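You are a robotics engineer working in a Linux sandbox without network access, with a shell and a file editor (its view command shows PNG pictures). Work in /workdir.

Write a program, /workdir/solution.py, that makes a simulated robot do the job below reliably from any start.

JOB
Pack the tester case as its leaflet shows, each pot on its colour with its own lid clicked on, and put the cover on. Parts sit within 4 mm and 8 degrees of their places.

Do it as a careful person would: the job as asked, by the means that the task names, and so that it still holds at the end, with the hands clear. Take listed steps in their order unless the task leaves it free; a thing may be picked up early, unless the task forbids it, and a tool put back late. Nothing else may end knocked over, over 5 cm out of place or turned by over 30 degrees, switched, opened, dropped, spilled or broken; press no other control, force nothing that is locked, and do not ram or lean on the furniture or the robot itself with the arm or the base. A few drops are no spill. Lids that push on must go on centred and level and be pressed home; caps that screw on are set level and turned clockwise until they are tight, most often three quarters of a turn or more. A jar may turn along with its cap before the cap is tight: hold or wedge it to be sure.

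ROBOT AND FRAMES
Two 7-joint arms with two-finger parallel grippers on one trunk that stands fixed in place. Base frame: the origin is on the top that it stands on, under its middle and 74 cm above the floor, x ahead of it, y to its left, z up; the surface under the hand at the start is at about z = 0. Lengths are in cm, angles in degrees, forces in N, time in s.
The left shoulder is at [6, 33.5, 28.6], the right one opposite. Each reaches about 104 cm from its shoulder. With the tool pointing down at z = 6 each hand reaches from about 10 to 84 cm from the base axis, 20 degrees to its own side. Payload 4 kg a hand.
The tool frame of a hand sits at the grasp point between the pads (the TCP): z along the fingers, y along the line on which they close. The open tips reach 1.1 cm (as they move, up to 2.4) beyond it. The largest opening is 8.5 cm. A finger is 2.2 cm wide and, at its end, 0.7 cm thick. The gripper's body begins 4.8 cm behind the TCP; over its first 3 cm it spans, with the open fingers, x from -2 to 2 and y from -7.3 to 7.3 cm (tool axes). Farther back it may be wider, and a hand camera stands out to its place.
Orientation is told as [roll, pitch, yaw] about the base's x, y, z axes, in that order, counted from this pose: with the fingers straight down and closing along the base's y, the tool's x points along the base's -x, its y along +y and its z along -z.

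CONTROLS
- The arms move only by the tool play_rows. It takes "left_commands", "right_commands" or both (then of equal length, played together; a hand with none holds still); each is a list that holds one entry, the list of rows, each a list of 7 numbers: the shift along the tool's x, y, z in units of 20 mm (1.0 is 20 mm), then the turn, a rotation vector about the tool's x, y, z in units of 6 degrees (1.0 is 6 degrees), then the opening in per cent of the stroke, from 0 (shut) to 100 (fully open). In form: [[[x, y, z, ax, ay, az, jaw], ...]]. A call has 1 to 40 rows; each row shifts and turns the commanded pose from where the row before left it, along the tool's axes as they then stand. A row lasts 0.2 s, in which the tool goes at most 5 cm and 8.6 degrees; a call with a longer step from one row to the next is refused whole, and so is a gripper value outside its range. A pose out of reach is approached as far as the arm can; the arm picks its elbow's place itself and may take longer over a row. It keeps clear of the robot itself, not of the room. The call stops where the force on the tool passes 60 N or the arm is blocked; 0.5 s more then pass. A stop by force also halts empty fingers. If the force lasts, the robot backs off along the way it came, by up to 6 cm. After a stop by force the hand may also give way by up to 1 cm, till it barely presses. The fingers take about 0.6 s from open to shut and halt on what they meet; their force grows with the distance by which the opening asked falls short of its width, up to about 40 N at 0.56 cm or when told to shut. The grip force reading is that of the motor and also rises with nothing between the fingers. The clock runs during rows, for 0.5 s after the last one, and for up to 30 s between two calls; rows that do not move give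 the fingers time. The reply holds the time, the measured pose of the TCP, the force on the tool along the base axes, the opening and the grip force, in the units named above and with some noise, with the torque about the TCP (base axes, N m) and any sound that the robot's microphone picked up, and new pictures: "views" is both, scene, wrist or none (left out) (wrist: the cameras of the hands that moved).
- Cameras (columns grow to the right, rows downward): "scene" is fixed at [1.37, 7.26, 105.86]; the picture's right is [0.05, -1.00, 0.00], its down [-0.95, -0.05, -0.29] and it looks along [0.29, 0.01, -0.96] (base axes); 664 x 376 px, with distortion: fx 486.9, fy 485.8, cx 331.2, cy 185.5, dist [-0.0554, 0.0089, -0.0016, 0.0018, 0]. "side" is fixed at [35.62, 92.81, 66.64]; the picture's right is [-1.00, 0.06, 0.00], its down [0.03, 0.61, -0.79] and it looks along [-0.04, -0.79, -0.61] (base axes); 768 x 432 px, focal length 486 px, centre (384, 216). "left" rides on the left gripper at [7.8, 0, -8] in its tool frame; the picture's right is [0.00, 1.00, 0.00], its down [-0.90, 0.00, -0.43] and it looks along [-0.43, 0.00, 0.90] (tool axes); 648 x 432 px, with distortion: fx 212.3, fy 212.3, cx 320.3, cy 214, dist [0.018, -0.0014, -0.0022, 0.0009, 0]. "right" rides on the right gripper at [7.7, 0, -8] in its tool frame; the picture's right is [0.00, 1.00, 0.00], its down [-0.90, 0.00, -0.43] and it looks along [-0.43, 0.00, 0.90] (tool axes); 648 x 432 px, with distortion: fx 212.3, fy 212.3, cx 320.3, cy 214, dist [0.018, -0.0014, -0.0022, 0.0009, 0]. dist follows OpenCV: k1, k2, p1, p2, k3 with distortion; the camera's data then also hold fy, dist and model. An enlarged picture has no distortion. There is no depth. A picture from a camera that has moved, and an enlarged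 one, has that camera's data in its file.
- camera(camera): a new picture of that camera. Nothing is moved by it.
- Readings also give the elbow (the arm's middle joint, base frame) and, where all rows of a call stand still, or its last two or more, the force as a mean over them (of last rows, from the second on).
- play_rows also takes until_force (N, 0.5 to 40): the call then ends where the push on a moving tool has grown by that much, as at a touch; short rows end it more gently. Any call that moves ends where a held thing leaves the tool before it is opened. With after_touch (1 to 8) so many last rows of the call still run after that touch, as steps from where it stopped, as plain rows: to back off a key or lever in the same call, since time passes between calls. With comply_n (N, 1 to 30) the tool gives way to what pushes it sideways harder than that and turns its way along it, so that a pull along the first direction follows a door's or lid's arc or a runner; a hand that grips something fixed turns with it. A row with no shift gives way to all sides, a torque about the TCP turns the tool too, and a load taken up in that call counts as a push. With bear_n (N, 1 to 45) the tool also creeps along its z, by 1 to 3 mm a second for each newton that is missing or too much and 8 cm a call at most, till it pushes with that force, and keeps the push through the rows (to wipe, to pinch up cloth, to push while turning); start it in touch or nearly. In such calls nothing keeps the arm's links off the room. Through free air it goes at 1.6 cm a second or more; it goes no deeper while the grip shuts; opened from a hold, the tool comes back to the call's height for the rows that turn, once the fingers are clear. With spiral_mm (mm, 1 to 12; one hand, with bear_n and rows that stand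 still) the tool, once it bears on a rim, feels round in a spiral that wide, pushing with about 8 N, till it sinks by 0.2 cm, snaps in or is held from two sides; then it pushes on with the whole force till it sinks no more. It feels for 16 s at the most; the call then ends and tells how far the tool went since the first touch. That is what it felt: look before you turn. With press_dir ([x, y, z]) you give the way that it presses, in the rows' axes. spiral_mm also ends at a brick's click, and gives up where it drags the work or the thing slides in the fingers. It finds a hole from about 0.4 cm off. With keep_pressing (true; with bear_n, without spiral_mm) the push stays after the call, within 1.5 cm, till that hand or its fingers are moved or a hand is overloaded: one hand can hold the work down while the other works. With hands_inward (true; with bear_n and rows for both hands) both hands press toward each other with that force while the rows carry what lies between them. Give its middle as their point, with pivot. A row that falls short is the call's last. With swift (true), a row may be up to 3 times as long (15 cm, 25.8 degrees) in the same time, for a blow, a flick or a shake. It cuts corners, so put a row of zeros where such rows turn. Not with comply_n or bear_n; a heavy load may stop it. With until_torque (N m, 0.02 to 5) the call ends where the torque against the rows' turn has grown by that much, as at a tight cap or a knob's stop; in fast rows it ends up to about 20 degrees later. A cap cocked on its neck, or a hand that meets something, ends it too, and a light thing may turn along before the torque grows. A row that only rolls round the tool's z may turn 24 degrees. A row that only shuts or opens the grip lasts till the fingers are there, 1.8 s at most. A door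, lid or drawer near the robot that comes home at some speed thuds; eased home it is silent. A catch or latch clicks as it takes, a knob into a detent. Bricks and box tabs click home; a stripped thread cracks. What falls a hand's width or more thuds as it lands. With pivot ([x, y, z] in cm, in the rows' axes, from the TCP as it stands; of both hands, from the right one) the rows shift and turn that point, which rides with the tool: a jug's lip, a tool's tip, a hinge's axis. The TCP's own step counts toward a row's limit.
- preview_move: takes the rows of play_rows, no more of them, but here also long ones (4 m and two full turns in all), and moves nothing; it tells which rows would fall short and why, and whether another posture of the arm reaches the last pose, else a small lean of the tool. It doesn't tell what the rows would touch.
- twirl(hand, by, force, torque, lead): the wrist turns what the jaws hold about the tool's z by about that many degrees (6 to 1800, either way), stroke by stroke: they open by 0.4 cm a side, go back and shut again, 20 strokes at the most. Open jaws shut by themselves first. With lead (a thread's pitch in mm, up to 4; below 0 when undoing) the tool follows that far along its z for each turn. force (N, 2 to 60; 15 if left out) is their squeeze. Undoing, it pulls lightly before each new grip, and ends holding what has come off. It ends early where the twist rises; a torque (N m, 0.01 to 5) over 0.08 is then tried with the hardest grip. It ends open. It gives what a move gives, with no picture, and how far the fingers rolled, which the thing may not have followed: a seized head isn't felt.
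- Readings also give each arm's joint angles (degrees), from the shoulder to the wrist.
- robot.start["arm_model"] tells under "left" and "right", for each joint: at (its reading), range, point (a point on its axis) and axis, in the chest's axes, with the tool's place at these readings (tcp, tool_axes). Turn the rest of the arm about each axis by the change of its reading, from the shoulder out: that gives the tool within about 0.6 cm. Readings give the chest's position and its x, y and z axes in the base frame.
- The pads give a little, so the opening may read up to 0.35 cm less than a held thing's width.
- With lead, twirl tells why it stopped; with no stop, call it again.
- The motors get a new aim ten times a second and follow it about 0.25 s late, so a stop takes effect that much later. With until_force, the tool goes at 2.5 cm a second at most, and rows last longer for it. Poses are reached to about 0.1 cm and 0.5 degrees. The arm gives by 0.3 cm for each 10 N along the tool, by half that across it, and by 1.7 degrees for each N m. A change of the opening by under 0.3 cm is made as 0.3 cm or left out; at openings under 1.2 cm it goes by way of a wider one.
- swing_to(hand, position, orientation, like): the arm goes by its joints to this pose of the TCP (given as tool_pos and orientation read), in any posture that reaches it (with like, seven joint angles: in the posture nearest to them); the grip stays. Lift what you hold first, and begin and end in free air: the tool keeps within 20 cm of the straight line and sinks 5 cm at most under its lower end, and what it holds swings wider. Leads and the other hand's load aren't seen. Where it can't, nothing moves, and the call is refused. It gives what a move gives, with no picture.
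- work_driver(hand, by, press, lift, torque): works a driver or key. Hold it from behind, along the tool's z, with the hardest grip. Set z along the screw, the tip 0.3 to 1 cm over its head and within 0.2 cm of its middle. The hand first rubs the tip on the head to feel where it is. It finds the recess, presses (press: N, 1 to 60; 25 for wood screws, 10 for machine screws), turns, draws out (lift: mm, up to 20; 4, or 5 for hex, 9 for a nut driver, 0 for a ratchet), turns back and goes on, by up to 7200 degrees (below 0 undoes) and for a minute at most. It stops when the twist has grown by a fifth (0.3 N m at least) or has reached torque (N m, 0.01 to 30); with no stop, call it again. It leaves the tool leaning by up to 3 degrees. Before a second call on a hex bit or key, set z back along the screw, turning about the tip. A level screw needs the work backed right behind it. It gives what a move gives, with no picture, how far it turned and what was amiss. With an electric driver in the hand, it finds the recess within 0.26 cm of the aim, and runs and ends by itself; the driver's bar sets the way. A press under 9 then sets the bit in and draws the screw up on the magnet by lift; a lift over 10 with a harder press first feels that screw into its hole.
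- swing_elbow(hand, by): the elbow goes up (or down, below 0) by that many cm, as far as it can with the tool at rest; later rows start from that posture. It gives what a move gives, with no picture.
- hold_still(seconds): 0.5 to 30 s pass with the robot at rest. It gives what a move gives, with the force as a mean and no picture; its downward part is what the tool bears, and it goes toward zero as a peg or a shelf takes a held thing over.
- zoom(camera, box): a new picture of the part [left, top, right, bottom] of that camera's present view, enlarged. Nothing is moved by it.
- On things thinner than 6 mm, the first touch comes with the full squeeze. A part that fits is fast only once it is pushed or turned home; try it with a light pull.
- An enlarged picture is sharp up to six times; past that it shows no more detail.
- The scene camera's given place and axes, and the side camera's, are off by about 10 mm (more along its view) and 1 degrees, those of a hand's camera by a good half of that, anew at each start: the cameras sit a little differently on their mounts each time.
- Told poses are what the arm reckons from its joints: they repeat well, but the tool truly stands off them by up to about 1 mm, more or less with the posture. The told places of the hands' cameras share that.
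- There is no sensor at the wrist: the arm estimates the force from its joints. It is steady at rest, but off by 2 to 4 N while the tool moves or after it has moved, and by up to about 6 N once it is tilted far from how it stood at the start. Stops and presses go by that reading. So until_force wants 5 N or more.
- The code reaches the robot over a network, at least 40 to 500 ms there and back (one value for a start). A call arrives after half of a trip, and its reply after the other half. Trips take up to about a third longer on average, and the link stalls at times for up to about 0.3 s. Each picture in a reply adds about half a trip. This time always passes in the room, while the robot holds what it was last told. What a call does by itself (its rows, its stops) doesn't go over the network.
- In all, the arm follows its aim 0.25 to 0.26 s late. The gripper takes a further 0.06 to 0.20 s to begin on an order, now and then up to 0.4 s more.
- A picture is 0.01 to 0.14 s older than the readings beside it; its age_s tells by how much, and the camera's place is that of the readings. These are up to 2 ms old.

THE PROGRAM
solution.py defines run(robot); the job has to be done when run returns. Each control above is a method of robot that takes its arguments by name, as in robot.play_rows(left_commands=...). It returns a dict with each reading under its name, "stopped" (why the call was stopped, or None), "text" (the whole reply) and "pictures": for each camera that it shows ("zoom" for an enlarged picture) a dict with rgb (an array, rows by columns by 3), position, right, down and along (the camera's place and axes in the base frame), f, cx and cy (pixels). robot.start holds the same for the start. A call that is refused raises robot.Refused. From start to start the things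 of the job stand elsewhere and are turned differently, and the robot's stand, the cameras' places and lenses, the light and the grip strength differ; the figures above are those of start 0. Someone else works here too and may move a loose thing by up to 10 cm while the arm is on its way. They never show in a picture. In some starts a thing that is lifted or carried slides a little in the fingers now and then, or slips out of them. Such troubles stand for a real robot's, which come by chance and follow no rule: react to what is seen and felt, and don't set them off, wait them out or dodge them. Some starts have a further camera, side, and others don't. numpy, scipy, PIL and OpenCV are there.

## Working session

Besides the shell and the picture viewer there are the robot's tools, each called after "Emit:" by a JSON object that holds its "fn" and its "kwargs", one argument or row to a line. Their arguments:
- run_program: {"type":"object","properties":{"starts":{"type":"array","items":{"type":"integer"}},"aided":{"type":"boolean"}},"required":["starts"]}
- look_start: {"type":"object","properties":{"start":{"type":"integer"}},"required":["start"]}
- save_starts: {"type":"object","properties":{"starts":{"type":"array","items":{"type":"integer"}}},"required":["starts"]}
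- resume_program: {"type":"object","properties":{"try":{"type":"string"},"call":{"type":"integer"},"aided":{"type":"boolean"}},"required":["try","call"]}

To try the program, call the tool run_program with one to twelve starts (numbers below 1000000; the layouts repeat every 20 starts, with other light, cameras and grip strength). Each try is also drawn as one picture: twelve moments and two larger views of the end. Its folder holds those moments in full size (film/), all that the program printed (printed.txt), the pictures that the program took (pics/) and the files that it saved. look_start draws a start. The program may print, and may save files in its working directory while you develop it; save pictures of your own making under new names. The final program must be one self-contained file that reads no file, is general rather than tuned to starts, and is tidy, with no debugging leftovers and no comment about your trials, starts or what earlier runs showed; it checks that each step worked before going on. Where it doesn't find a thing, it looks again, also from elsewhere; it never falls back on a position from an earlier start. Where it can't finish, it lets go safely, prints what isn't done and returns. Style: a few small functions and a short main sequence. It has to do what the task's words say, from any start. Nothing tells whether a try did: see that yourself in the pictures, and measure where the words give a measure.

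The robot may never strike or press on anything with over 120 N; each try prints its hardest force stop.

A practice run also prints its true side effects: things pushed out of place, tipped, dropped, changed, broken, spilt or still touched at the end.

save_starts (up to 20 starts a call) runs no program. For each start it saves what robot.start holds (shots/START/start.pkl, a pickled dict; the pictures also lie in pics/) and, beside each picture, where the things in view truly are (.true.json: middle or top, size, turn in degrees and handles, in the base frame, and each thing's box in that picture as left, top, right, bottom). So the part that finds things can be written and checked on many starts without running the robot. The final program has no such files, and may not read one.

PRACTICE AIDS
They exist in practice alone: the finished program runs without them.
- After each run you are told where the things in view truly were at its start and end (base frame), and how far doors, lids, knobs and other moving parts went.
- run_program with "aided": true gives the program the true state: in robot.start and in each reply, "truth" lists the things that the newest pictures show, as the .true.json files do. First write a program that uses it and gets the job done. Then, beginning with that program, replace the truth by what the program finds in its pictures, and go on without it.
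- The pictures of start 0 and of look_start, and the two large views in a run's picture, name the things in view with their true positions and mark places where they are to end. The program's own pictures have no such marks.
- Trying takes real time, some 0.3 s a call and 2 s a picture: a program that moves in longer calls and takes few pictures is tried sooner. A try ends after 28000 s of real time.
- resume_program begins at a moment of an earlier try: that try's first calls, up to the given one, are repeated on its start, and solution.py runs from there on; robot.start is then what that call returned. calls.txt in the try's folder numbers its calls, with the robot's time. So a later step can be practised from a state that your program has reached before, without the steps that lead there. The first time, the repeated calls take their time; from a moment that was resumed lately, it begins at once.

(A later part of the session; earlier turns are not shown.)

```bash
cd /workdir && cat src/c_vision.py src/d_arm.py
```

```text
# ---------------------------------------------------------------- vision

CROWD = 3


def evidence(hsv, ranges):
    """From -1 to 1: how well these colours lie within the ranges of a paint."""
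    away = abs(hsv - np.mean(ranges, -1))
    away[..., 0] = 180 - abs(180 - away[..., 0])
    return np.clip(((np.ptp(ranges, axis=-1) / 2 - away) / (3, .05, .05)).min(-1), -1, 1)


def camera_pose(picture):
    return from_axes([picture[axis] for axis in ('right', 'down', 'along')], picture['position'])


class View:
    """A picture of a hand camera, without distortion and with the hand's own parts masked."""

    def __init__(self, picture, arm):
        self.f, self.centre, rgb = picture['f'], np.array([picture['cx'], picture['cy']]), picture['rgb']
        if 'dist' in picture:
            lens = np.array([[self.f, 0, picture['cx']], [0, self.f, picture['cy']], [0, 0, 1]])
            rgb = cv2.undistort(rgb, lens, np.array(picture['dist'], float))
        self.rgb = cv2.GaussianBlur(np.float32(rgb * arm.gains / 255), (0, 0), .8)
        self.hsv, self.glare = cv2.cvtColor(self.rgb, cv2.COLOR_RGB2HSV), rgb.min(-1) > 235
        self.told = camera_pose(picture)
        self.camera = self.told @ arm.mount
        self.eye = self.camera[:3, 3]
        self.mask = np.pad(np.ones(np.subtract(rgb.shape[:2], 10), np.uint8), 5)
        for solid in finger_solids(arm.gap, .12) + PALM[:1]:
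            outline = np.int32(self.project(carry(arm.pose, solid)))
            cv2.fillConvexPoly(self.mask, cv2.convexHull(outline), 0)

    def project(self, points):
        local = carry(inv(self.camera), points)
        return self.centre + self.f * local[..., :2] / local[..., 2:].clip(min=.5)

    def cast(self, pixels, height):
        """The points at this height that these pixels show."""
        rays = np.column_stack([(pixels - self.centre) / self.f, np.ones(len(pixels))]) @ self.camera[:3, :3].T
        return self.eye + rays * (height - self.eye[2]) / rays[:, 2:].clip(max=-.01)

    def pixels(self, points):
        column, row = np.moveaxis(self.project(points).round().astype(int), -1, 0)
        return row.clip(0, self.mask.shape[0] - 1), column.clip(0, self.mask.shape[1] - 1)

    def blobs(self, paint):
        """The middle pixels of the patches of a paint."""
        found = np.uint8(evidence(self.hsv, PAINTS[paint]) > .3) & self.mask
        _, _, sizes, middles = cv2.connectedComponentsWithStats(cv2.morphologyEx(found, cv2.MORPH_OPEN, np.ones((3, 3))))
        return middles[1:][sizes[1:, -1] * (norm(self.cast(middles[1:], 2) - self.eye, axis=1) / self.f) ** 2 > 1]

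    def votes(self, shape, poses):
        """For each pose and sample dot: how much it shows, and how well its paint agrees."""
        dots = carry(poses, shape.dots)
        sight = self.eye - dots
        facing = (sight * (shape.dot_normals @ poses[..., :3, :3].swapaxes(-1, -2))).sum(-1) / norm(sight, axis=-1)
        at = self.pixels(dots)
        return facing.clip(min=0) * self.mask[at] * ~self.glare[at], evidence(self.hsv[at], shape.dot_ranges).clip(max=shape.dot_worths)

    def shows(self, points, thing, others):
        shown = self.mask[self.pixels(points)] > 0
        for other in others:
            if not other.shape.clear:
                shown &= ~other.hides(self.eye, points, -.1 if other is thing else .15)
        return shown

    def match(self, thing, others, reach):
        """Points on the thing's visible edges, their normals in the picture, the edges found there and their strength."""
        shape = thing.shape
        used, facing = shape.outline(carry(inv(thing.pose), self.eye[None]))
        used[used] = self.shows(carry(thing.pose, shape.edges[used]), thing, others)
        local, faces = shape.edges[used], shape.between[used]
        if not used.any():
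            return local, local[:, :2], local[:, :2], local[:, 0]
        points = carry(thing.pose, local)
        pixels = self.project(points)
        along = self.project(carry(thing.pose, local + .01 * shape.tangents[used])) - pixels
        normals = along[:, ::-1] * (1, -1) / (norm(along, axis=1, keepdims=True) + 1e-9)
        scale = self.f / norm(points - self.eye, axis=1, keepdims=True)
        span, steps = np.maximum(reach * scale, 2) * normals, np.linspace(-1, 1, 33)
        trail = pixels[:, None] + steps[:, None] * span[:, None]
        slope = norm(np.subtract(*self.beside(trail, normals * .7)), axis=-1)
        ahead, behind = self.beside(trail, normals * np.maximum(1.5, scale / 16), cv2.COLOR_RGB2HSV)
        sides = np.sign(((self.project(carry(thing.pose, shape.middles[faces])) - pixels[:, None]) * normals[:, None]).sum(-1))
        change = [evidence(ahead, ranges) - evidence(behind, ranges) for ranges in shape.ranges[faces.T][:, :, None]]
        painted = ((sides * facing[used]).T[..., None] * change).sum(0).clip(-1, 2)
        peak = (slope[:, 1:-1] >= slope[:, :-2]) & (slope[:, 1:-1] >= slope[:, 2:]) & (slope[:, 1:-1] > .012)
        best = (peak * (slope ** .5 * np.exp(painted / 2 - steps ** 2))[:, 1:-1]).argmax(1)
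        before, top, after = np.take_along_axis(slope, best[:, None] + np.arange(3), 1).T
        shift = steps[best + 1] + ((after - before) / (2 * top - before - after + 1e-9)).clip(-1, 1) / 32
        shift[~peak.any(1)] = 50
        apart = (pixels[:, None] - pixels) @ np.stack([normals, normals[:, ::-1] * (1, -1)], -1)
        crowded = (abs(abs(apart[..., 0]) - CROWD / 2 - .3) < CROWD / 2) & (abs(apart[..., 1]) < 3 * abs(apart[..., 0]))
        found = points, normals / np.maximum(reach / 4 * scale, .4), pixels + shift[:, None] * span, (top / .08).clip(max=1)
        return [item[~crowded.any(1)] for item in found]

    def beside(self, trail, offset, code=None):
        sides = [cv2.remap(self.rgb, np.float32(trail + sign * offset[:, None]), None, cv2.INTER_CUBIC) for sign in (1, -1)]
        return [cv2.cvtColor(side, code) for side in sides] if code else sides


def score(shape, poses, views):
    """How well the paints agree with the views in each pose."""
    weights, votes = np.concatenate([view.votes(shape, poses) for view in views], -1)
    return (weights * votes).sum(-1) / (weights.sum(-1) + 15)


def search(shape, poses, views, freedom, settle=lambda poses: poses, weight=1 / 6):
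    """The pose near one of these whose paints agree best with the views; low poses are the likelier."""
    for spread in (1, .7, .45, .3, .2, .1):
        seeds = poses[np.arange(max(120, 12 * len(poses))) % len(poses)]
        changes = RANDOM.normal(0, spread, (len(seeds), len(freedom))) @ freedom
        poses = settle(np.concatenate([poses, nudge(seeds, changes)]))
        poses = poses[np.argsort(poses[:, 2, 3] * weight - score(shape, poses, views))[:int(3 + 12 * spread)]]
    return poses[0]


def agreement(thing, views, others):
    """How much of the thing the views show, and how well that agrees with its paints (-1 to 1)."""
    shown = agreed = 0
    for view in views:
        weights, votes = view.votes(thing.shape, thing.pose)
        weights *= view.shows(carry(thing.pose, thing.shape.dots), thing, others)
        shown, agreed = shown + weights.sum(), agreed + weights @ votes
    return shown, agreed / (shown + 1e-9)


def fit(thing, views, others, freedom, reach=.3, riders=()):
    """Moves the thing, with its riders, onto the edges in the views. Returns the share of its edges that are met."""
    start, amounts = thing.pose, np.zeros(len(freedom))
    probes, pairs = np.vstack([amounts, .01 * np.eye(len(freedom))]), list(itertools.product(views, [thing, *riders]))
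    for span in (reach, reach * .6, max(reach * .3, .1), .1):
        matches = [view.match(member, others, span) for view, member in pairs]
        for _ in range(4):
            shifts = nudge(start, (amounts + probes) @ freedom) @ inv(thing.pose)
            misses = np.hstack([((view.project(carry(shifts, points)) - found) * normals).sum(-1)
                                for (view, _), (points, normals, found, _) in zip(pairs, matches)])
            slopes, weights = (misses[1:] - misses[0]) / .01, .2 / (1 + misses[0] ** 2 / 4) ** 2
            amounts -= np.linalg.solve(slopes * weights @ slopes.T + np.eye(len(freedom)),
                                       slopes * weights @ misses[0] + amounts)
        thing.pose = nudge(start, amounts @ freedom)
    return np.hstack([match[3] for match in matches]) @ (abs(misses[0]) < 2) / (misses.shape[1] + 5)


# ---------------------------------------------------------------- arms

FULL_GAP = 8.5
PALM = [cylinder(3.8, (-6.5, -13)), box((-5.8, 0), (-1.8, 1.8), (-7.2, -11.3)),
        box((6.4, 10.8), (-2.2, 2.2), (-7.5, -12)), box((0, 7.5), (-4.7, 4.7), (-13.5, -17))]
LINK_RADII = np.array([8.5, 6, 5.5, 6.5, 8.5, 6, 5, 5.5, 6.5, 5.5, 5.5, 8, 8])


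def tip_reach(gap):
    """How far the finger tips stand beyond the TCP."""
    return np.sqrt(5.67 ** 2 - (gap / 2 - .54) ** 2) - 3.18


def finger_solids(gap, grown=0.):
    half, tip = gap / 2 - grown, tip_reach(gap) + grown
    pad = [(half, tip), (half + .75 + 2 * grown, tip), (half + 1.4, tip - 1.3), (half + 1.4, tip - 3.8), (half, tip - 3.8)]
    links = [(half + .2, tip - 3.8), (half + 1.4, tip - 3), (half + 3.1, tip - 4.8), (7, -6.5), (7, -9), (.7, -8)]
    return [np.array([(x, side * y, z) for y, z in section for x in (-wide - grown, wide + grown)])
            for side in (1, -1) for section, wide in ((pad, 1.1), (links, 1.8))]


def spread_points(solids):
    """Points at the corners of the solids and between them."""
    points = [a + share * (b - a) for solid in solids for a, b in itertools.combinations(solid, 2)
              for share in (0, .25, .5, .75, 1)]
    grid = np.array([point / (.35 if point[2] > -1.5 else 1.5) for point in points]).round()
    return np.array(points)[np.unique(grid, axis=0, return_index=True)[1]]


class Arm:
    """One arm: its readings, its kinematics and its moves."""

    def __init__(self, robot, side):
        model, chest = robot.start['arm_model'][side], from_axes(robot.start['chest axes'], robot.start['chest position'])
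        self.robot, self.side, self.mount, self.gains = robot, side, np.eye(4), np.ones(3)
        self.rest, self.limits = np.array(model['at']), np.array(model['range'])
        self.tool = chest @ from_axes(model['tool_axes'], model['tcp'])
        self.places, self.axes = carry(chest, np.array(model['point'])), model['axis'] @ chest[:3, :3].T
        self.twists = [np.vstack([np.column_stack([np.cross(np.eye(3), axis), np.cross(place, axis)]), np.zeros(4)])
                       for place, axis in zip(self.places, self.axes)]
        self.read(robot.start)
        self.opening, picture = FULL_GAP, robot.start['pictures'][side]
        self.camera_in_hand, self.parked = inv(self.pose) @ camera_pose(picture), self.angles
        view = View(picture, self)
        self.gains = WOOD_RGB / 255 / np.median(view.rgb[evidence(view.hsv, PAINTS['wood']) * view.mask > 0], 0)

    def read(self, reply):
        self.reply, self.gap = reply, reply[self.side + '_finger_gap']
        self.angles = np.array(reply[self.side + '_joint angles'])
        turn = Rotation.from_euler('xyz', reply[self.side + '_orientation'], degrees=True).as_rotvec(degrees=True)
        self.pose = frame(reply[self.side + '_tool_pos'], turn) @ DOWN

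    def chain(self, angles):
        """Tool poses, joint places and joint axes for rows of joint angles."""
        link, places, axes = np.tile(np.eye(4), (len(angles), 1, 1)), [], []
        for place, axis, twist, angle in zip(self.places, self.axes, self.twists, np.radians(angles - self.rest).T):
            places.append(link[:, :3, :3] @ place + link[:, :3, 3])
            axes.append(link[:, :3, :3] @ axis)
            link = link @ (np.eye(4) + np.sin(angle)[:, None, None] * twist + (1 - np.cos(angle))[:, None, None] * twist @ twist)
        return link @ self.tool, np.stack(places, 1), np.stack(axes, 1)

    def solve(self, poses, angles, steps, free=np.ones(7)):
        """Joint angles for the poses by least-norm steps, and whether they get there."""
        for _ in range(steps):
            tools, places, axes = self.chain(angles)
            error = np.hstack([(poses - tools)[:, :3, 3] / 100, np.radians(turn_of(poses @ inv(tools)))])
            slopes = np.dstack([np.cross(axes, tools[:, None, :3, 3] - places) / 100, axes]) * free[:, None]
            step = np.degrees(slopes @ np.linalg.solve(slopes.swapaxes(1, 2) @ slopes + 1e-5 * np.eye(6), error[..., None]))[..., 0]
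            angles = angles + step / np.maximum(1, abs(step).max(1, keepdims=True) / 35)
        return angles, norm(error, axis=1) < .005

    def upright(self, poses, swivel=0):
        """Joint angles for the poses with the elbow on top, and whether they get there."""
        x, y, _ = (carry(poses, np.array([[0, 0, -31.]]))[:, 0] - self.places[1]).T
        angles = np.tile([0, 20., swivel, 100, 0, 60, 0], (len(poses), 1))
        angles[:, 0] = np.degrees(np.arctan2(y, x)) * self.axes[0, 2] + swivel
        angles, reached = self.solve(poses, angles, 12, np.arange(7) != 2)
        return (angles + 180) % 360 - 180, reached

    def spheres(self, angles):
        """The middles of a row of spheres that enclose the arm."""
        tools, places, _ = self.chain(angles)
        ends = [places[:, 1], places[:, 3], places[:, 5], tools[:, :3, 3]]
        shares = [(k, share) for k in range(2) for share in (0, .25, .5, .75)] + [(2, s) for s in (0, .2, .4, .6, .8)]
        return np.stack([ends[k] + share * (ends[k + 1] - ends[k]) for k, share in shares], 1)

    def play(self, poses, opening=None, rest=0, **options):
        """Takes the TCP through these poses, with the jaws at this opening."""
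        self.opening = self.opening if opening is None else min(opening, FULL_GAP)
        corners = [self.pose, *poses, *[poses[-1]] * rest]
        path = np.concatenate([[self.pose], *map(line, corners, corners[1:])])
        steps = inv(path[:-1]) @ path[1:]
        rows = np.column_stack([steps[:, :3, 3] / 2, turn_of(steps) / 6, np.full(len(steps), 100 * self.opening / FULL_GAP)])
        for first in range(0, len(rows), 40):
            self.read(self.robot.play_rows(**{self.side + '_commands': [rows[first:first + 40].tolist()]}, **options))
            if self.reply['stopped']:
                break

    def swing(self, angles):
        """Goes by the joints to this posture."""
        pose = self.chain(angles[None])[0][0]
        orientation = Rotation.from_matrix((pose @ DOWN)[:3, :3]).as_euler('xyz', degrees=True)
        try:
            self.read(self.robot.swing_to(hand=self.side, position=pose[:3, 3].tolist(),
                                          orientation=orientation.tolist(), like=angles.tolist()))
        except self.robot.Refused as refusal:
            raise Trouble(refusal)
        if self.reply['stopped']:
            raise Trouble(self.reply['stopped'])

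    def view(self, points=None):
        """A new picture: the whole of it, or enlarged to show these points."""
        if points is None:
            return View(self.robot.camera(camera=self.side)['pictures'][self.side], self)
        whole = self.robot.start['pictures'][self.side]
        local = carry(inv(self.pose @ self.camera_in_hand @ self.mount), points)
        pixels = (whole['cx'], whole['cy']) + whole['f'] * local[:, :2] / local[:, 2:].clip(min=.5)
        size = np.array(whole['rgb'].shape[1::-1])
        half = size / 2 * np.clip((np.ptp(pixels, axis=0) / size).max(), 1 / 5, 1)
        middle = np.clip((pixels.min(0) + pixels.max(0)) / 2, half, size - half)
        edges = np.r_[middle - half, middle + half].astype(int).tolist()
        return View(self.robot.zoom(camera=self.side, box=edges)['pictures']['zoom'], self)
```

```bash
cd /workdir && cat src/e_bench.py src/f_finding.py
```

```text
# ---------------------------------------------------------------- the bench and moves over it

FLAT = np.diag([1, 1, 0, 0, 0, 1.])[[0, 1, 5]]
JOINT_MARGINS = np.array([10, 6, 10, 3, 10, 6, 12])
HAND_POINTS = spread_points(finger_solids(FULL_GAP) + finger_solids(3) + PALM)
OPEN_SPACE = np.array([32, 0, 0])
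PARKING = {'left': (2, 50, 30), 'right': (8, -44, 30)}


def fixture(*solids):
    return Shape([block((1, 1), (0, 1), .1, '', '')], solids)


class Bench:
    """All that is known of the room, and moves of the arms that keep clear of it."""

    def __init__(self, robot):
        self.arms, self.busy = [Arm(robot, 'left'), Arm(robot, 'right')], None
        self.board, self.case = Thing('board', board_shape(), frame([36, 10, 0])), Thing('case', case_shape())
        leaflets = np.vstack([box((16.7, 40), (-44, 44), (0,)), box((31.5, 40), (-44, 44), (27,))])
        walls = box((-99, 99), (-99, -60.1), (0, 150)), box((36, 99), (-99, 99), (0, 150))
        self.room = Thing('room', fixture(leaflets, *walls), self.board.pose)
        pole = np.vstack([cylinder(2.2, (9,), (-2.4, 0)), cylinder(2.2, (80,), (-17, 0))])
        self.stand = Thing('stand', fixture(cylinder(5, (0, 7)), box((-13, 7.5), (-3, 3), (6.5, 11)), pole), np.eye(4))
        self.fixed = [Thing('table', fixture(box((-99, 99), (-99, 99), (-9, 0))), np.eye(4)), self.room, self.stand]
        self.fixed += [Thing('base', fixture(cylinder(4.8, (0, 22)), cylinder(7, (22, 34))), frame(arm.places[0] * (1, 1, 0)))
                       for arm in self.arms]
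        self.parts = leaflet()

    def known(self):
        return [part for part in self.parts if part.pose is not None]

    def held_by(self, *holders):
        return [part for part in self.parts if part.holder in holders]

    def things(self):
        """All that stands on the table, as far as it is known."""
        return self.fixed[2:] + [self.case] * (self.case.pose is not None) + self.known()

    def clearance(self, tools, points, skip=()):
        """For each obstacle and tool pose, the least distance from these points of the hand."""
        world, gaps = carry(tools, points), []
        for thing in [self.fixed[0], self.board, self.room] + self.things():
            if thing not in [*skip, *self.held_by(*self.arms)]:
                corners, distance = thing.corners(), np.full(world.shape[:2], 4.)
                near = ((world > corners.min(0) - 4) & (world < corners.max(0) + 4)).all(-1)
                distance[near] = thing.distance(world[near]).clip(max=4)
                gaps.append(distance.min(1) - (thing in self.fixed[1:]))
        return np.array(gaps)

    def slack(self, arm, angles):
        """How well each posture keeps from the joints' limits, the room and the other arm; it is usable above 0."""
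        other = self.arms[arm is self.arms[0]]
        spheres, limits = arm.spheres(angles), np.minimum(angles - arm.limits[:, 0], arm.limits[:, 1] - angles)
        spacing = norm(spheres[:, :, None] - other.spheres(other.parked[None]), axis=-1) - LINK_RADII - LINK_RADII[:, None]
        room = np.minimum(self.room.distance(spheres), self.stand.distance(spheres)) - LINK_RADII
        return np.column_stack([(limits - JOINT_MARGINS) / 4, (angles[:, 5] - 8) / 4, room[:, 1:11] - 1,
                                spacing.min(2) - 3]).min(1)

    def postures(self, arm, tools):
        """The best joint angles for each tool pose, and their slack."""
        options = [arm.upright(tools, swivel) for swivel in (20, 50, -10)]
        slacks = np.array([np.where(reached, self.slack(arm, angles), -9) for angles, reached in options])
        best, index = slacks.clip(max=4).argmax(0), np.arange(len(tools))
        return np.array([angles for angles, _ in options])[best, index], slacks[best, index]

    def swing_is_free(self, arm, first, last, load, floor):
        angles = np.linspace(first, last, 4 + int(abs(last - first).max() / 5))
        tools, slack = arm.chain(angles)[0], self.slack(arm, angles)
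        stray = tools[:, :3, 3] - np.linspace(*tools[[0, -1], :3, 3], len(tools))
        gaps = self.clearance(tools, load).min(0)
        return (slack.min() >= min(0, slack[0] - .3) and gaps.min() >= min(1, gaps[0] - .2) and stray[:, 2].min() > -4
                and norm(stray, axis=1).max() < 17 and carry(tools, load)[..., 2].min() > floor - 1)

    def route(self, arm, start, goal, load=HAND_POINTS, floor=11):
        """Postures that lead from above the start posture to above the goal posture by free swings, or None."""
        tools = arm.chain(np.array([start, goal]))[0]
        for bend, extra in itertools.product((0, .01, .4, .8), (0, 3.5, 8, 16)):
            tops = np.array([raised(tool, max(0, floor + extra - carry(tool, load)[:, 2].min())) for tool in tools])
            stops, reached = arm.solve(tops, np.array([start, goal]), 5)
            if bend:
                via, middle = arm.chain(stops.mean(0)[None])[0], tops[:, :3, 3].mean(0)
                via[0, :3, 3] = middle + bend * (OPEN_SPACE - middle) * (1, 1, 0) + (0, 0, extra / 2)
                (angles,), (slack,) = self.postures(arm, via)
                stops, reached = np.insert(stops, 1, angles, 0), reached & (slack > 0)
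            if reached.all() and all(self.swing_is_free(arm, *leg, load, floor) for leg in zip(stops, stops[1:])):
                return stops

    def travel(self, arm, goal, opening=None, **load):
        """Lifts the hand, swings it across and lowers it to the goal."""
        stops = self.route(arm, arm.angles, self.postures(arm, goal[None])[0][0], **load)
        if stops is None:
            raise Trouble(f'the {arm.side} hand has no free way')
        lift = (arm.chain(np.array([arm.angles, stops[0]]))[0][:, 2, 3]) @ (-1, 1)
        if lift > .2:
            self.move(arm, [raised(arm.pose, lift)])
        for angles in stops[1:]:
            arm.swing(angles)
        self.move(arm, [goal], opening)

    def move(self, arm, path, opening=None):
        arm.play(path, opening, rest=1)
        if arm.reply['stopped'] or norm((arm.pose - path[-1])[:3, 3]) > 1:
            raise Trouble(f'the {arm.side} hand did not get through: {arm.reply["stopped"]}')

    def best_pose(self, arm, tools, costs=0):
        """The easiest of these poses in free air."""
        slack = np.minimum(self.postures(arm, tools)[1], self.clearance(tools, HAND_POINTS).min(0) * 2 - 3)
        if slack.max() < 0:
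            raise Trouble(f'the {arm.side} hand cannot get there')
        return tools[np.argmin(np.where(slack < 0, 99, costs + 2 * np.exp(-slack / 2)))]

    def park(self, arm):
        yaws = np.arange(90, 271, 45)
        self.travel(arm, self.best_pose(arm, self.board.pose @ frame(PARKING[arm.side]) @ about('z', yaws) @ DOWN, abs(yaws - 180) / 200))
        arm.parked, self.busy = arm.angles, None

    def use(self, arm):
        """Gets the other arm out of the way."""
        if self.busy not in (arm, None):
            self.park(self.busy)
        self.busy = arm

    def aim(self, arm, target, distance, yaw=180):
        """Brings the hand camera over the target."""
        self.use(arm)
        turns = np.array(list(itertools.product((0, -20, 20), (0, -20, 20), range(-150, 181, 30))))
        sight = carry(arm.camera_in_hand, distance * np.array([[0, -.24, .97]]))[0]
        tools = frame(target) @ about('z', yaw + turns[:, 2]) @ DOWN @ frame(turn=turns * (1, 1, 0)) @ frame(-sight)
        self.travel(arm, self.best_pose(arm, tools, abs(turns) @ (.04, .04, .02)), opening=FULL_GAP)

    def fit_case(self, views, reach):
        """Fits the case and what is packed in it to the views, and tells whether they agree."""
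        case, old = self.case, self.case.pose
        case.pose = frame(old[:3, 3] * (1, 1, 0), turn_of(old) * (0, 0, 1))
        freedom = np.diag([1, 1, .4, 0, 0, 3]) * reach + np.diag([0, 0, 0, 1, 1, 0]) * (reach >= 1)
        support = fit(case, views, self.things(), freedom, reach, self.held_by(case))
        self.case_fit = support, *agreement(case, views, self.things())
        if support > .25 and self.case_fit[2] > .4:
            return True
        case.pose = old
        return False

    def find_case(self, views):
        """Looks for the case by the colours of its wells."""
        case, old = self.case, self.case.pose
        spots = np.vstack([view.cast(view.blobs('blue'), FOAM_TOP) for view in views]) * (1, 1, 0)
        if len(spots):
            poses = products(frame(spots), about('z', np.arange(0, 360, 15)) @ frame(np.negative(WELLS[4] + (0,))))
            poses = poses[np.argsort(-score(case.shape, poses, views))[:12]]
            case.pose = search(case.shape, poses, views, FLAT * [[.8], [.8], [6]])
            if self.fit_case(views, 1):
                return True
        case.pose = old
        return False

    def find_board(self, views):
        board, freedom = self.board, FLAT * [[3], [3], [1]]
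        board.pose = search(board.shape, board.pose[None], views, freedom)
        fit(board, views, self.things(), freedom, 1.5)
        self.room.pose = board.pose

    def calibrate(self, arm):
        """Finds how the hand camera sits on its mount, from views of the case from three sides."""
        case, views, seen = self.case, [], []
        middle, (x, y, _) = case.pose[:3, 3] + (0, 0, FOAM_TOP), case.pose[:3, 3] - arm.places[0]
        for side, aside, distance in ((100, 8, 30), (35, 0, 21), (-35, -8, 30), (-100, 0, 21))[::int(-np.sign(arm.angles[6] * arm.axes[0, 2] + .001))]:
            self.aim(arm, middle + (0, aside, 0), distance, 180 + np.degrees(np.arctan2(y, x)) - side)
            view = arm.view(carry(frame(middle), box((-14, 14), (-14, 14), (0,))))
            if self.find_case([view]):
                views.append(view)
                seen.append(view.project(case.corners()[:16]))
                last = case.pose
        if len(views) < 2:
            raise Trouble('the case cannot be made out')

        def misses(x):
            for view in views:
                view.camera = view.told @ frame(x[:3], x[3:6])
            case.pose = frame([*x[6:8], 0], [0, 0, x[8]])
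            return np.r_[np.ravel([view.project(case.corners()[:16]) for view in views]) - np.ravel(seen), x[:6] / 4]

        x = least_squares(misses, np.r_[np.zeros(6), last[:2, 3], turn_of(last)[2]], loss='soft_l1').x
        arm.mount = frame(x[:3], x[3:6])
        return misses(x)


# ---------------------------------------------------------------- finding the parts

YAWS = about('z', np.arange(0, 360, 20))
SURE = .7


def ground(bench, points):
    """The height of what lies under these points."""
    heights = np.zeros(points.shape[:-1])
    for thing, half, top in ((bench.board, (16.5, 42.5), BOARD_TOP), (bench.case, (9.5, 11.3), FOAM_TOP)):
        heights[(abs(carry(inv(thing.pose), points)[..., :2]) < half).all(-1)] = top
    return heights


def settled(bench, part, poses, loose=False):
    """The poses, raised or lowered till the part touches the ground. Loose, it may lie higher or in a well."""
    corners, poses = carry(poses, part.shape.corners), poses.copy()
    rise = (ground(bench, corners) - corners[..., 2]).max(-1)
    poses[..., 2, 3] += (rise - part.depth * (len(part.rests) > 1)).clip(min=0) if loose else rise
    return poses


def refit(bench, part, poses, views, spread=1.):
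    """How sure (up to 2) the pose is that fits the views best near these, and that pose."""
    shape, trial = part.shape, copy.copy(part)
    others, middle = [thing for thing in bench.things() if thing is not part] + [trial], poses[0, :3, 3]
    loose, turn = ground(bench, middle[None])[0] > BOARD_TOP, 25 / shape.radius
    tip = turn * (loose or np.ptp(ground(bench, middle + (shape.radius + spread / 2) * cylinder(1, (0,)))) > 0)
    trial.pose = search(shape, poses, views, np.diag([.7, .7, loose, tip, tip, turn]) * spread,
                        lambda poses: settled(bench, part, poses, loose))
    support = fit(trial, views, others, np.diag([.3, .3, .05 + tip / 100 + loose / 3, tip / 2, tip / 2, turn / 2]))
    shown, agreed = agreement(trial, views, others)
    return (support + agreed) * shown / (shown + 2) + .4 * shape.clear, trial.pose


def vacant(bench, point):
    """Whether this point is over the table and in no known thing but the case."""
    x, y, _ = point - bench.board.pose[:3, 3]
    return (point[0] > -3 and x < 18 and abs(y) < 52
            and all(thing.distance(point[None])[0] > .05 for thing in bench.things() if thing is not bench.case))


def seeing(bench, point, views):
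    """The two views that show this point best."""
    others = [thing for thing in bench.things() if thing.distance(point[None])[0] > 0]
    views = [view for view in views if view.shows(point[None], None, others)[0]]
    return sorted(views, key=lambda view: norm(view.eye - point) / view.f)[:2]


def candidates(bench, part, views):
    """How sure the views are of a part like this one in various poses."""
    shape, spots, guesses = part.shape, [], []
    key = shape.dots[shape.dot_paints == shape.key].mean(0)
    height = (shape.corners[:, 2].max() + key[2]) / 2 - shape.corners[:, 2].min()
    for view in views:
        pixels = view.blobs(shape.key)
        pixels = pixels[norm((view.cast(pixels, FLOOR) - (bench.case.pose @ part.seat)[:3, 3])[:, :2], axis=1) > 1.5]
        for spot in view.cast(pixels, ground(bench, view.cast(pixels, height + 2))[:, None] + height):
            if all(norm(spot - other) > 1.2 for other in spots) and vacant(bench, spot) and seeing(bench, spot, [view]):
                spots.append(spot)
    for spot in spots:
        best = seeing(bench, spot, views)
        for rest in part.rests:
            jitter = RANDOM.normal(0, .6, (6 * len(YAWS), 3))
            poses = settled(bench, part, frame(spot + jitter) @ np.tile(YAWS, (6, 1, 1)) @ rest @ frame(-key))
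            scores = score(shape, poses, best)
            guesses.append((scores.max(), poses[np.argsort(-scores)[:5]], best))
    guesses = sorted(guesses, key=lambda guess: -guess[0])[:8]
    if part.last is not None and seeing(bench, part.last[:3, 3], views):
        guesses.append((1, part.last[None], seeing(bench, part.last[:3, 3], views)))
    found = [refit(bench, part, poses, best) for top, poses, best in guesses if top > 0]
    middles = np.array([(0, 0, 99)] + [other.pose[:3, 3] for other in bench.known()])
    return [(sure, pose) for sure, pose in found
            if vacant(bench, pose[:3, 3]) and Thing('', shape, pose).distance(middles).min() > 0]


def look(bench, views):
    """Brings the belief in line with the views: checks the known things, then seeks the missing parts."""
    shown, agreed = agreement(bench.case, views, bench.things())
    if shown > 50 and agreed < .4:
        bench.find_case(views)
    for part in bench.known():
        shown, agreed = agreement(part, views, bench.things())
        if shown > 20 and part.holder is None:
            sure, pose = refit(bench, part, part.pose[None], seeing(bench, part.pose[:3, 3], views) or views, .3)
            if sure > SURE:
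                part.pose = pose
            elif agreed < 0:
                part.forget()
    for least in (1.4, SURE):
        for part in sorted(bench.parts, key=lambda part: (len(part.rests), -part.shape.radius)):
            if part.pose is None and (least == SURE or len(part.rests) == 1):
                sure, pose = max(candidates(bench, part, views), key=lambda pair: pair[0], default=(0, None))
                if sure > least - .3 * part.shape.clear * (least > SURE):
                    part.pose, part.sure = pose, sure


def around(point, *halves):
    """The corners of a level rectangle round this point."""
    return point + box(*[(-half, half) for half in np.broadcast_to(halves, 2)], (0,))


def survey(bench, target, yaw=180, distance=35):
    """Views of the table round the target, from the hand that gets there."""
    for arm in bench.arms[::1 if target[1] > -3 else -1]:
        try:
            bench.aim(arm, target, distance, yaw)
            return [arm.view(), arm.view(around(target, distance * .46, distance * .6))]
        except Trouble:
            continue
    return []


def stations(bench):
    """Points over which the hands look for parts, from right to left."""
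    right, middle, left = carry(bench.board.pose, box((3,), (-27, 0, 27), (2,)))
    return [right, np.array([13, -17, 2]), np.array([13, 12, 2]), middle, left]


def get_bearings(bench):
    """Finds the case, the hand cameras' true places, the board and the parts."""
    left, right = bench.arms
    for target in ((30, 12, 0), (30, 0, 0), (30, 24, 0)):
        bench.aim(left, target, 44)
        if bench.find_case([left.view()]):
            break
    else:
        raise Trouble('the case is not to be seen')
    bench.board.pose = bench.room.pose = frame(bench.case.pose[:3, 3] * (1, 1, 0) + (5.5, 0, 0))
    views = []
    for arm in (right, left):
        bench.calibrate(arm)
        for target in stations(bench):
            if (target[1] > -3) == (arm is left):
                views += survey(bench, target)
    bench.find_board(views[::2])
    look(bench, views)


def locate(bench, part):
    """Looks for a part whose place is not known: where it was last, then everywhere and from other sides."""
    targets = [(target, yaw, 35) for yaw in (180, 110, 250) for target in stations(bench)]
    if part.last is not None:
        targets = [(part.last[:3, 3] * (1, 1, 0), yaw, 28) for yaw in (180, 110)] + targets
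    for target in targets:
        if part.pose is None:
            look(bench, survey(bench, *target))
    if part.pose is None:
        raise Trouble('it is not to be seen')
```

```bash
cd /workdir && cat src/g_handling.py src/dev.py build.sh
```

```text
# ---------------------------------------------------------------- picking and placing

CARRY = 7.8
BACK = frame([0, 0, -3])


@functools.cache
def hand_points(*gaps):
    return spread_points([solid for gap in gaps for solid in finger_solids(gap)] + PALM)


def above(tool):
    return raised(tool @ BACK, 6)


def awkwardness(bench, part, tools, least):
    """For each arm and each tool pose at the part: a cost, infinite where the hand does not fit or reach."""
    costs, lean = np.full((2, len(tools)), np.inf), 180 - tilt(tools)
    usable = np.flatnonzero(lean < 65)
    gaps = bench.clearance(tools[usable], hand_points(part.width, part.width + .5), [part])
    usable, gaps = usable[gaps.min(0) > least], gaps[:, gaps.min(0) > least]
    crowding = 3 * (np.exp(-gaps[:2] / .08).sum(0) + np.exp(-gaps[2:] / .35).sum(0))
    for arm, row in zip(bench.arms, costs if len(usable) else ()):
        slack = bench.postures(arm, np.concatenate([tools[usable], above(tools[usable])]))[1].reshape(2, -1).min(0)
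        stretch = norm(tools[usable, :3, 3] - arm.places[1], axis=1) / 30
        row[usable] = np.where(slack > 0, lean[usable] / 25 + crowding + stretch + 2 * np.exp(-slack / 1.5), np.inf)
    return costs


def plan(bench, part, goals, whim):
    """The arm, the tool pose for the pick, and the part's pose at the goal; None if no grip serves both ends."""
    picks, places = products(part.pose @ part.symmetries, part.grips), products(goals, part.grips)
    taking, putting = awkwardness(bench, part, picks, .08), awkwardness(bench, part, places, .05)
    putting += norm(((places @ bench.arms[0].camera_in_hand) - bench.case.pose)[:, :2, 3], axis=1) / 12
    for arm, row in zip(bench.arms, taking):
        distance, angle = apart(arm.pose, above(picks))
        row += np.minimum(distance / 10 + angle / 40, 2.5) + angle / 400 if arm is bench.busy else 3.8
    taking, putting = [(costs + whim * RANDOM.random(costs.shape)).reshape(2, -1, len(part.grips)) for costs in (taking, putting)]
    total = taking.min(1) + putting.min(1) + apart(part.grips[0], part.grips)[0] + whim * RANDOM.random((2, len(part.grips)))
    side, grip = np.unravel_index(total.argmin(), total.shape)
    if np.isfinite(total.min()):
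        symmetry, goal = part.symmetries[taking[side, :, grip].argmin()], goals[putting[side, :, grip].argmin()]
        return bench.arms[side], part.pose @ symmetry @ part.grips[grip], goal @ inv(symmetry)


def free_spot(bench, part):
    """The part standing on the nearest place of the board that has room round it, in all its like poses."""
    yaw = np.degrees(np.arctan2(part.pose[1, 0], part.pose[0, 0]))
    grid = box(np.arange(-12, 11, 2), np.arange(-34, 35, 2), (0,))
    poses = settled(bench, part, frame(carry(bench.board.pose, grid), [0, 0, yaw]))
    room = bench.clearance(poses, part.shape.corners, [part, bench.board, bench.fixed[0]]).min(0)
    level = ground(bench, poses[:, :3, 3]) == BOARD_TOP
    return poses[np.argmax(room + 9 * level - apart(part.pose, poses)[0] / 25)] @ part.symmetries


def feel(arm, path, force=8, step=1.5, opening=None):
    """Moves gently along the path till the hand touches something. Returns how far from its end that was."""
    corners = [arm.pose, *path]
    arm.play(np.concatenate([line(*leg, step) for leg in zip(corners, corners[1:])]), opening, until_force=force)
    return apart(arm.pose, path[-1])[0]


def pick(bench, part, goals, whim):
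    """Takes hold of the part in a way that suits one of the goals. Returns the arm and that goal, or None."""
    for visit in range(4):
        move = plan(bench, part, goals, whim * (visit == 0))
        if move is None:
            return None
        arm, tool, goal = move
        distance, angle = apart(arm.pose, above(tool))
        if visit and arm is bench.busy and distance < 5 and angle < 50:
            break
        bench.use(arm)
        bench.travel(arm, above(tool), opening=part.width + 3)
        part.forget()
        look(bench, [arm.view(around(part.last[:3, 3], part.shape.radius + 5))])
        if part.pose is None:
            look(bench, [arm.view()])
        if part.pose is None:
            raise Trouble('it is no longer there')
    else:
        raise Trouble('it does not stay in its place')
    gaps = [bench.clearance(tool[None], hand_points(part.width + extra), [part]).min() for extra in (1.4, .9, .5)]
    opening = part.width + (1.4 if gaps[0] > .2 else .9 if gaps[1] > .15 else .5)
    bench.move(arm, [above(tool)], opening)
    short = feel(arm, [tool @ BACK, tool])
    if short > .6:
        raise Trouble('the fingers met something')
    if arm.reply['stopped']:
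        arm.play([raised(arm.pose, .25)])
    arm.play([arm.pose], 0)
    if not -.6 < arm.gap - part.width < .35:
        part.forget()
        raise Trouble('the fingers did not close on it')
    part.pass_to(arm)
    return arm, goal


def sight(bench, arm, part, views, spread):
    """Measures how the part sits in the fingers."""
    if arm.gap < part.width - .7:
        raise Trouble('it has slipped out')
    axes, turn = np.kron(np.eye(2), arm.pose[:3, :3].T), 15 / part.shape.radius
    if agreement(part, views, bench.things())[1] < .2 or spread:
        part.pose = search(part.shape, part.pose[None], views[-1:], axes[[0, 2, 4]] * [[.5], [.5], [turn]], lambda poses: poses, 0)
    support = fit(part, views, bench.things(), axes * np.c_[[.3, .05, .2, .5, turn / 2, 1]])
    part.held_fit = support, *agreement(part, views, bench.things())
    if support + part.held_fit[2] + .4 * part.shape.clear < SURE:
        raise Trouble('it cannot be made out in the fingers')


def place(bench, arm, part, base, goal):
    """Sets the held part down at the goal, which is given relative to the case or the board."""
    def tool(height):
        return raised(base.pose @ goal @ inv(part.offset), height)

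    def measure(close):
        views = [arm.view()] + ([arm.view(np.vstack([around(part.pose[:3, 3], 4), part.corners()]))] if close else [])
        sight(bench, arm, part, views, False)
        if base is bench.case and not (bench.fit_case(views, .3 if close else .6) or bench.find_case(views[:1])):
            raise Trouble('the case is not to be seen')

    high = CARRY - carry(base.pose @ goal, part.shape.corners)[:, 2].min()
    for _ in range(3):
        load = np.vstack([hand_points(part.width), carry(part.offset, part.shape.corners)])
        bench.travel(arm, tool(high), load=load, floor=CARRY)
        measure(close=False)
        if apart(arm.pose, tool(high))[0] < 3:
            break
    for trial in range(4):
        if bench.clearance(tool(0)[None], hand_points(part.width + .3)).min() < -.1:
            raise Trouble('the fingers have no room there')
        if feel(arm, [tool((arm.pose - tool(0))[2, 3]), tool(part.depth + .8)]) > .5:
            raise Trouble('something is in the way')
        measure(close=True)
        aside = frame(RANDOM.normal(0, .05 * trial, 3) * (1, 1, 0))
        feel(arm, [aside @ tool(part.depth + .6), aside @ tool(-.4)], 6, .2)
        proud = (arm.pose - tool(0))[2, 3]
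        log('   proud', round(proud, 2), 'hold', P6(part.offset), np.round(part.held_fit, 2), 'case', P6(bench.case.pose), np.round(bench.case_fit, 2))
        if 'lid' in part.name and base is bench.case and proud < .55:
            arm.play([arm.pose], rest=3, bear_n=24, press_dir=(-arm.pose[2, :3]).tolist())
            log('   pressed', round((arm.pose - tool(0))[2, 3], 2), arm.reply['text'][-200:].replace('\n', ' | '))
            return arm.reply.get('heard') == 'snap'
        if proud < .27:
            return True
        bench.move(arm, [raised(arm.pose, part.depth + .8 - proud)])
    raise Trouble('it does not go in')


def let_go(bench, arm, extra=.5):
    """Opens the fingers a little and draws the hand back."""
    for part in bench.held_by(arm):
        part.pass_to(None)
    arm.play([arm.pose], max(arm.opening, arm.gap + extra))
    if arm.pose[2, 3] < 14:
        arm.play([arm.pose @ BACK, above(arm.pose)], rest=1)


def is_seated(bench, part):
    distance, angle = apart(bench.case.pose @ part.seat @ part.symmetries, part.pose)
    round_part = len(part.symmetries) > 2
    return distance[0] < .3 and angle.min() < 5 + 4 * round_part


def check(bench, arm, part):
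    """Looks at a part that has been put in, and counts it as packed if it sits in its seat."""
    views = [arm.view(around(part.pose[:3, 3], part.shape.radius + 7))]
    bench.fit_case(views, .3)
    support = fit(part, views, bench.things(), np.diag([.2, .2, .2, 2, 2, 2]), .4)
    sure = support + agreement(part, views, bench.things())[1] + .4 * part.shape.clear
    log('   check', part.name, round(sure, 2), P6(inv(bench.case.pose) @ part.pose), part.seat[:3, 3], np.round(bench.case_fit, 2))
    if sure < SURE:
        part.forget()
    elif is_seated(bench, part):
        part.pass_to(bench.case)


def set_aside(bench, part, whim):
    """Stands the part on a free spot of the board. Tells whether it could be taken."""
    held = pick(bench, part, free_spot(bench, part), whim)
    if held:
        place(bench, held[0], part, bench.board, inv(bench.board.pose) @ held[1])
        let_go(bench, held[0])
    return held


def put_in(bench, part, whim):
    """One try at bringing the part into its seat, or at making that possible."""
    held = pick(bench, part, bench.case.pose @ part.seat @ part.symmetries, whim)
    if held:
        arm, goal = held
        place(bench, arm, part, bench.case, inv(bench.case.pose) @ goal)
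        let_go(bench, arm)
        check(bench, arm, part)
    elif not set_aside(bench, part, whim):
        neighbours = [other for other in bench.held_by(None) if other.pose is not None and other is not part]
        set_aside(bench, min(neighbours, key=lambda other: other.distance(part.corners()).min()), whim)


def recover(bench):
    """Empties the hand after a trouble: a part that is still held is stood on a free spot."""
    arm = bench.busy
    for part in bench.held_by(arm) if arm else ():
        try:
            if arm.gap > part.width - .7:
                spots = free_spot(bench, part)
                costs = awkwardness(bench, part, spots @ inv(part.offset), 0)[bench.arms.index(arm)]
                place(bench, arm, part, bench.board, inv(bench.board.pose) @ spots[costs.argmin()])
        except Trouble:
            feel(arm, [raised(arm.pose, -part.corners()[:, 2].min())])
        part.forget()
    if arm:
        let_go(bench, arm)


def pack(bench, part):
    """Tries till the part sits in its seat, and tells whether it does."""
    for attempt in range(8):
        if part.holder is not bench.case:
            try:
                log('PART', part.name, attempt, P6(part.pose))
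                TAG[0] = part.name
                locate(bench, part)
                put_in(bench, part, min(attempt, 2))
            except Trouble as trouble:
                print(f'{part.name}: {trouble}')
                log('TROUBLE', trouble)
                recover(bench)
    return part.holder is bench.case


def run(robot):
    bench = Bench(robot)
    try:
        get_bearings(bench)
        all(pack(bench, part) for part in bench.parts if not any(word in part.name for word in SKIP))
        bench.use(None)
    except Trouble as trouble:
        print(trouble)
    left = [part.name for part in bench.parts if part.holder is not bench.case]
    print('Not done: ' + ', '.join(left) if left else 'The case is packed and covered.')


# ================================================================ development only
import pickle, time, traceback
np.set_printoptions(precision=2, suppress=True, linewidth=220)
_log = open('log.txt', 'w')
def log(*a): print(*a, file=_log, flush=True)
def P6(p): return None if p is None else np.r_[p[:3, 3], turn_of(p)]
class Spy:
    def __init__(s, robot):
        s.robot, s.start, s.Refused, s.n, s.truth, s.t = robot, robot.start, robot.Refused, 0, {}, 0
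    def __getattr__(s, name):
        def call(**k):
            r = getattr(s.robot, name)(**k); s.n += 1; s.t = r.get('time_s', s.t)
            s.last = r
            h = k.get('hand') or k.get('camera') or ('left' if 'left_commands' in k else 'right')
            rows = k.get(h + '_commands', [[]])[0]
            if name in ('play_rows', 'swing_to'):
                log(f'  [{s.n}] {s.t:.1f} {name[:5]} {h[0]} n={len(rows)}', {a: b for a, b in k.items() if a in ('until_force', 'bear_n')} or '',
                    r[h + '_tool_pos'], r[h + '_orientation'], 'F', r[h + '_wrist_force'], 'gap', r[h + '_finger_gap'],
                    r['stopped'] or '', r.get('heard') or '')
            elif name == 'preview_move': log(f'  [{s.n}] preview', r['text'][:200])
            return r
        return call
_init = View.__init__
_count = itertools.count()
TAG = ['start']; SKIP = ['orange', 'yellow', 'green', 'blue']
SPY = [None]; BENCH = []
def _view(self, picture, arm):
    _init(self, picture, arm)
    self.number = next(_count)
    rec = dict(picture, rgb=cv2.imencode('.jpg', picture['rgb'], [1, 97, cv2.IMWRITE_JPEG_SAMPLING_FACTOR, cv2.IMWRITE_JPEG_SAMPLING_FACTOR_444])[1], side=arm.side, pose=arm.pose, gap=arm.gap, mount=arm.mount, gains=arm.gains, tag=TAG[0],
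               truth=getattr(SPY[0], 'last', {}).get('truth') if 'last' in SPY[0].__dict__ else None, call=SPY[0].n,
               belief=BENCH and dict(case=BENCH[0].case.pose, board=BENCH[0].board.pose, parts=[(p.pose, getattr(p.holder, 'side', getattr(p.holder, 'name', None)), p.last) for p in BENCH[0].parts]))
    pickle.dump(rec, open(f'view{self.number:03d}.pkl', 'wb'))
    log(f'  view {self.number} {TAG[0]} f={self.f:.0f}')
View.__init__ = _view
_binit = Bench.__init__
def _bench(self, robot):
    _binit(self, robot); BENCH.append(self)
Bench.__init__ = _bench
_look = look
def look(bench, views):
    before = [p.pose for p in bench.parts]; t = time.time(); _look(bench, views)
    for p, b in zip(bench.parts, before):
        if b is None and p.pose is not None: log('   found', p.name, round(p.sure, 2), p.pose[:3, 3], 'tilt', tilt(p.pose).round(), '' if p.last is None else 'moved %.2f' % apart(p.last, p.pose)[0])
        if b is not None and p.pose is None: log('   lost', p.name)
    log('   look %.1fs missing' % (time.time() - t), [p.name for p in bench.parts if p.pose is None])
_run = run
def run(robot):
    robot = SPY[0] = Spy(robot)
    try: _run(robot)
    except Exception: log(traceback.format_exc()); print(traceback.format_exc()[-400:])
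#!/bin/bash
cd /workdir; cat src/[a-w]_*.py > core.py; cat core.py src/dev.py "$@" > solution.py; python -m py_compile solution.py
```

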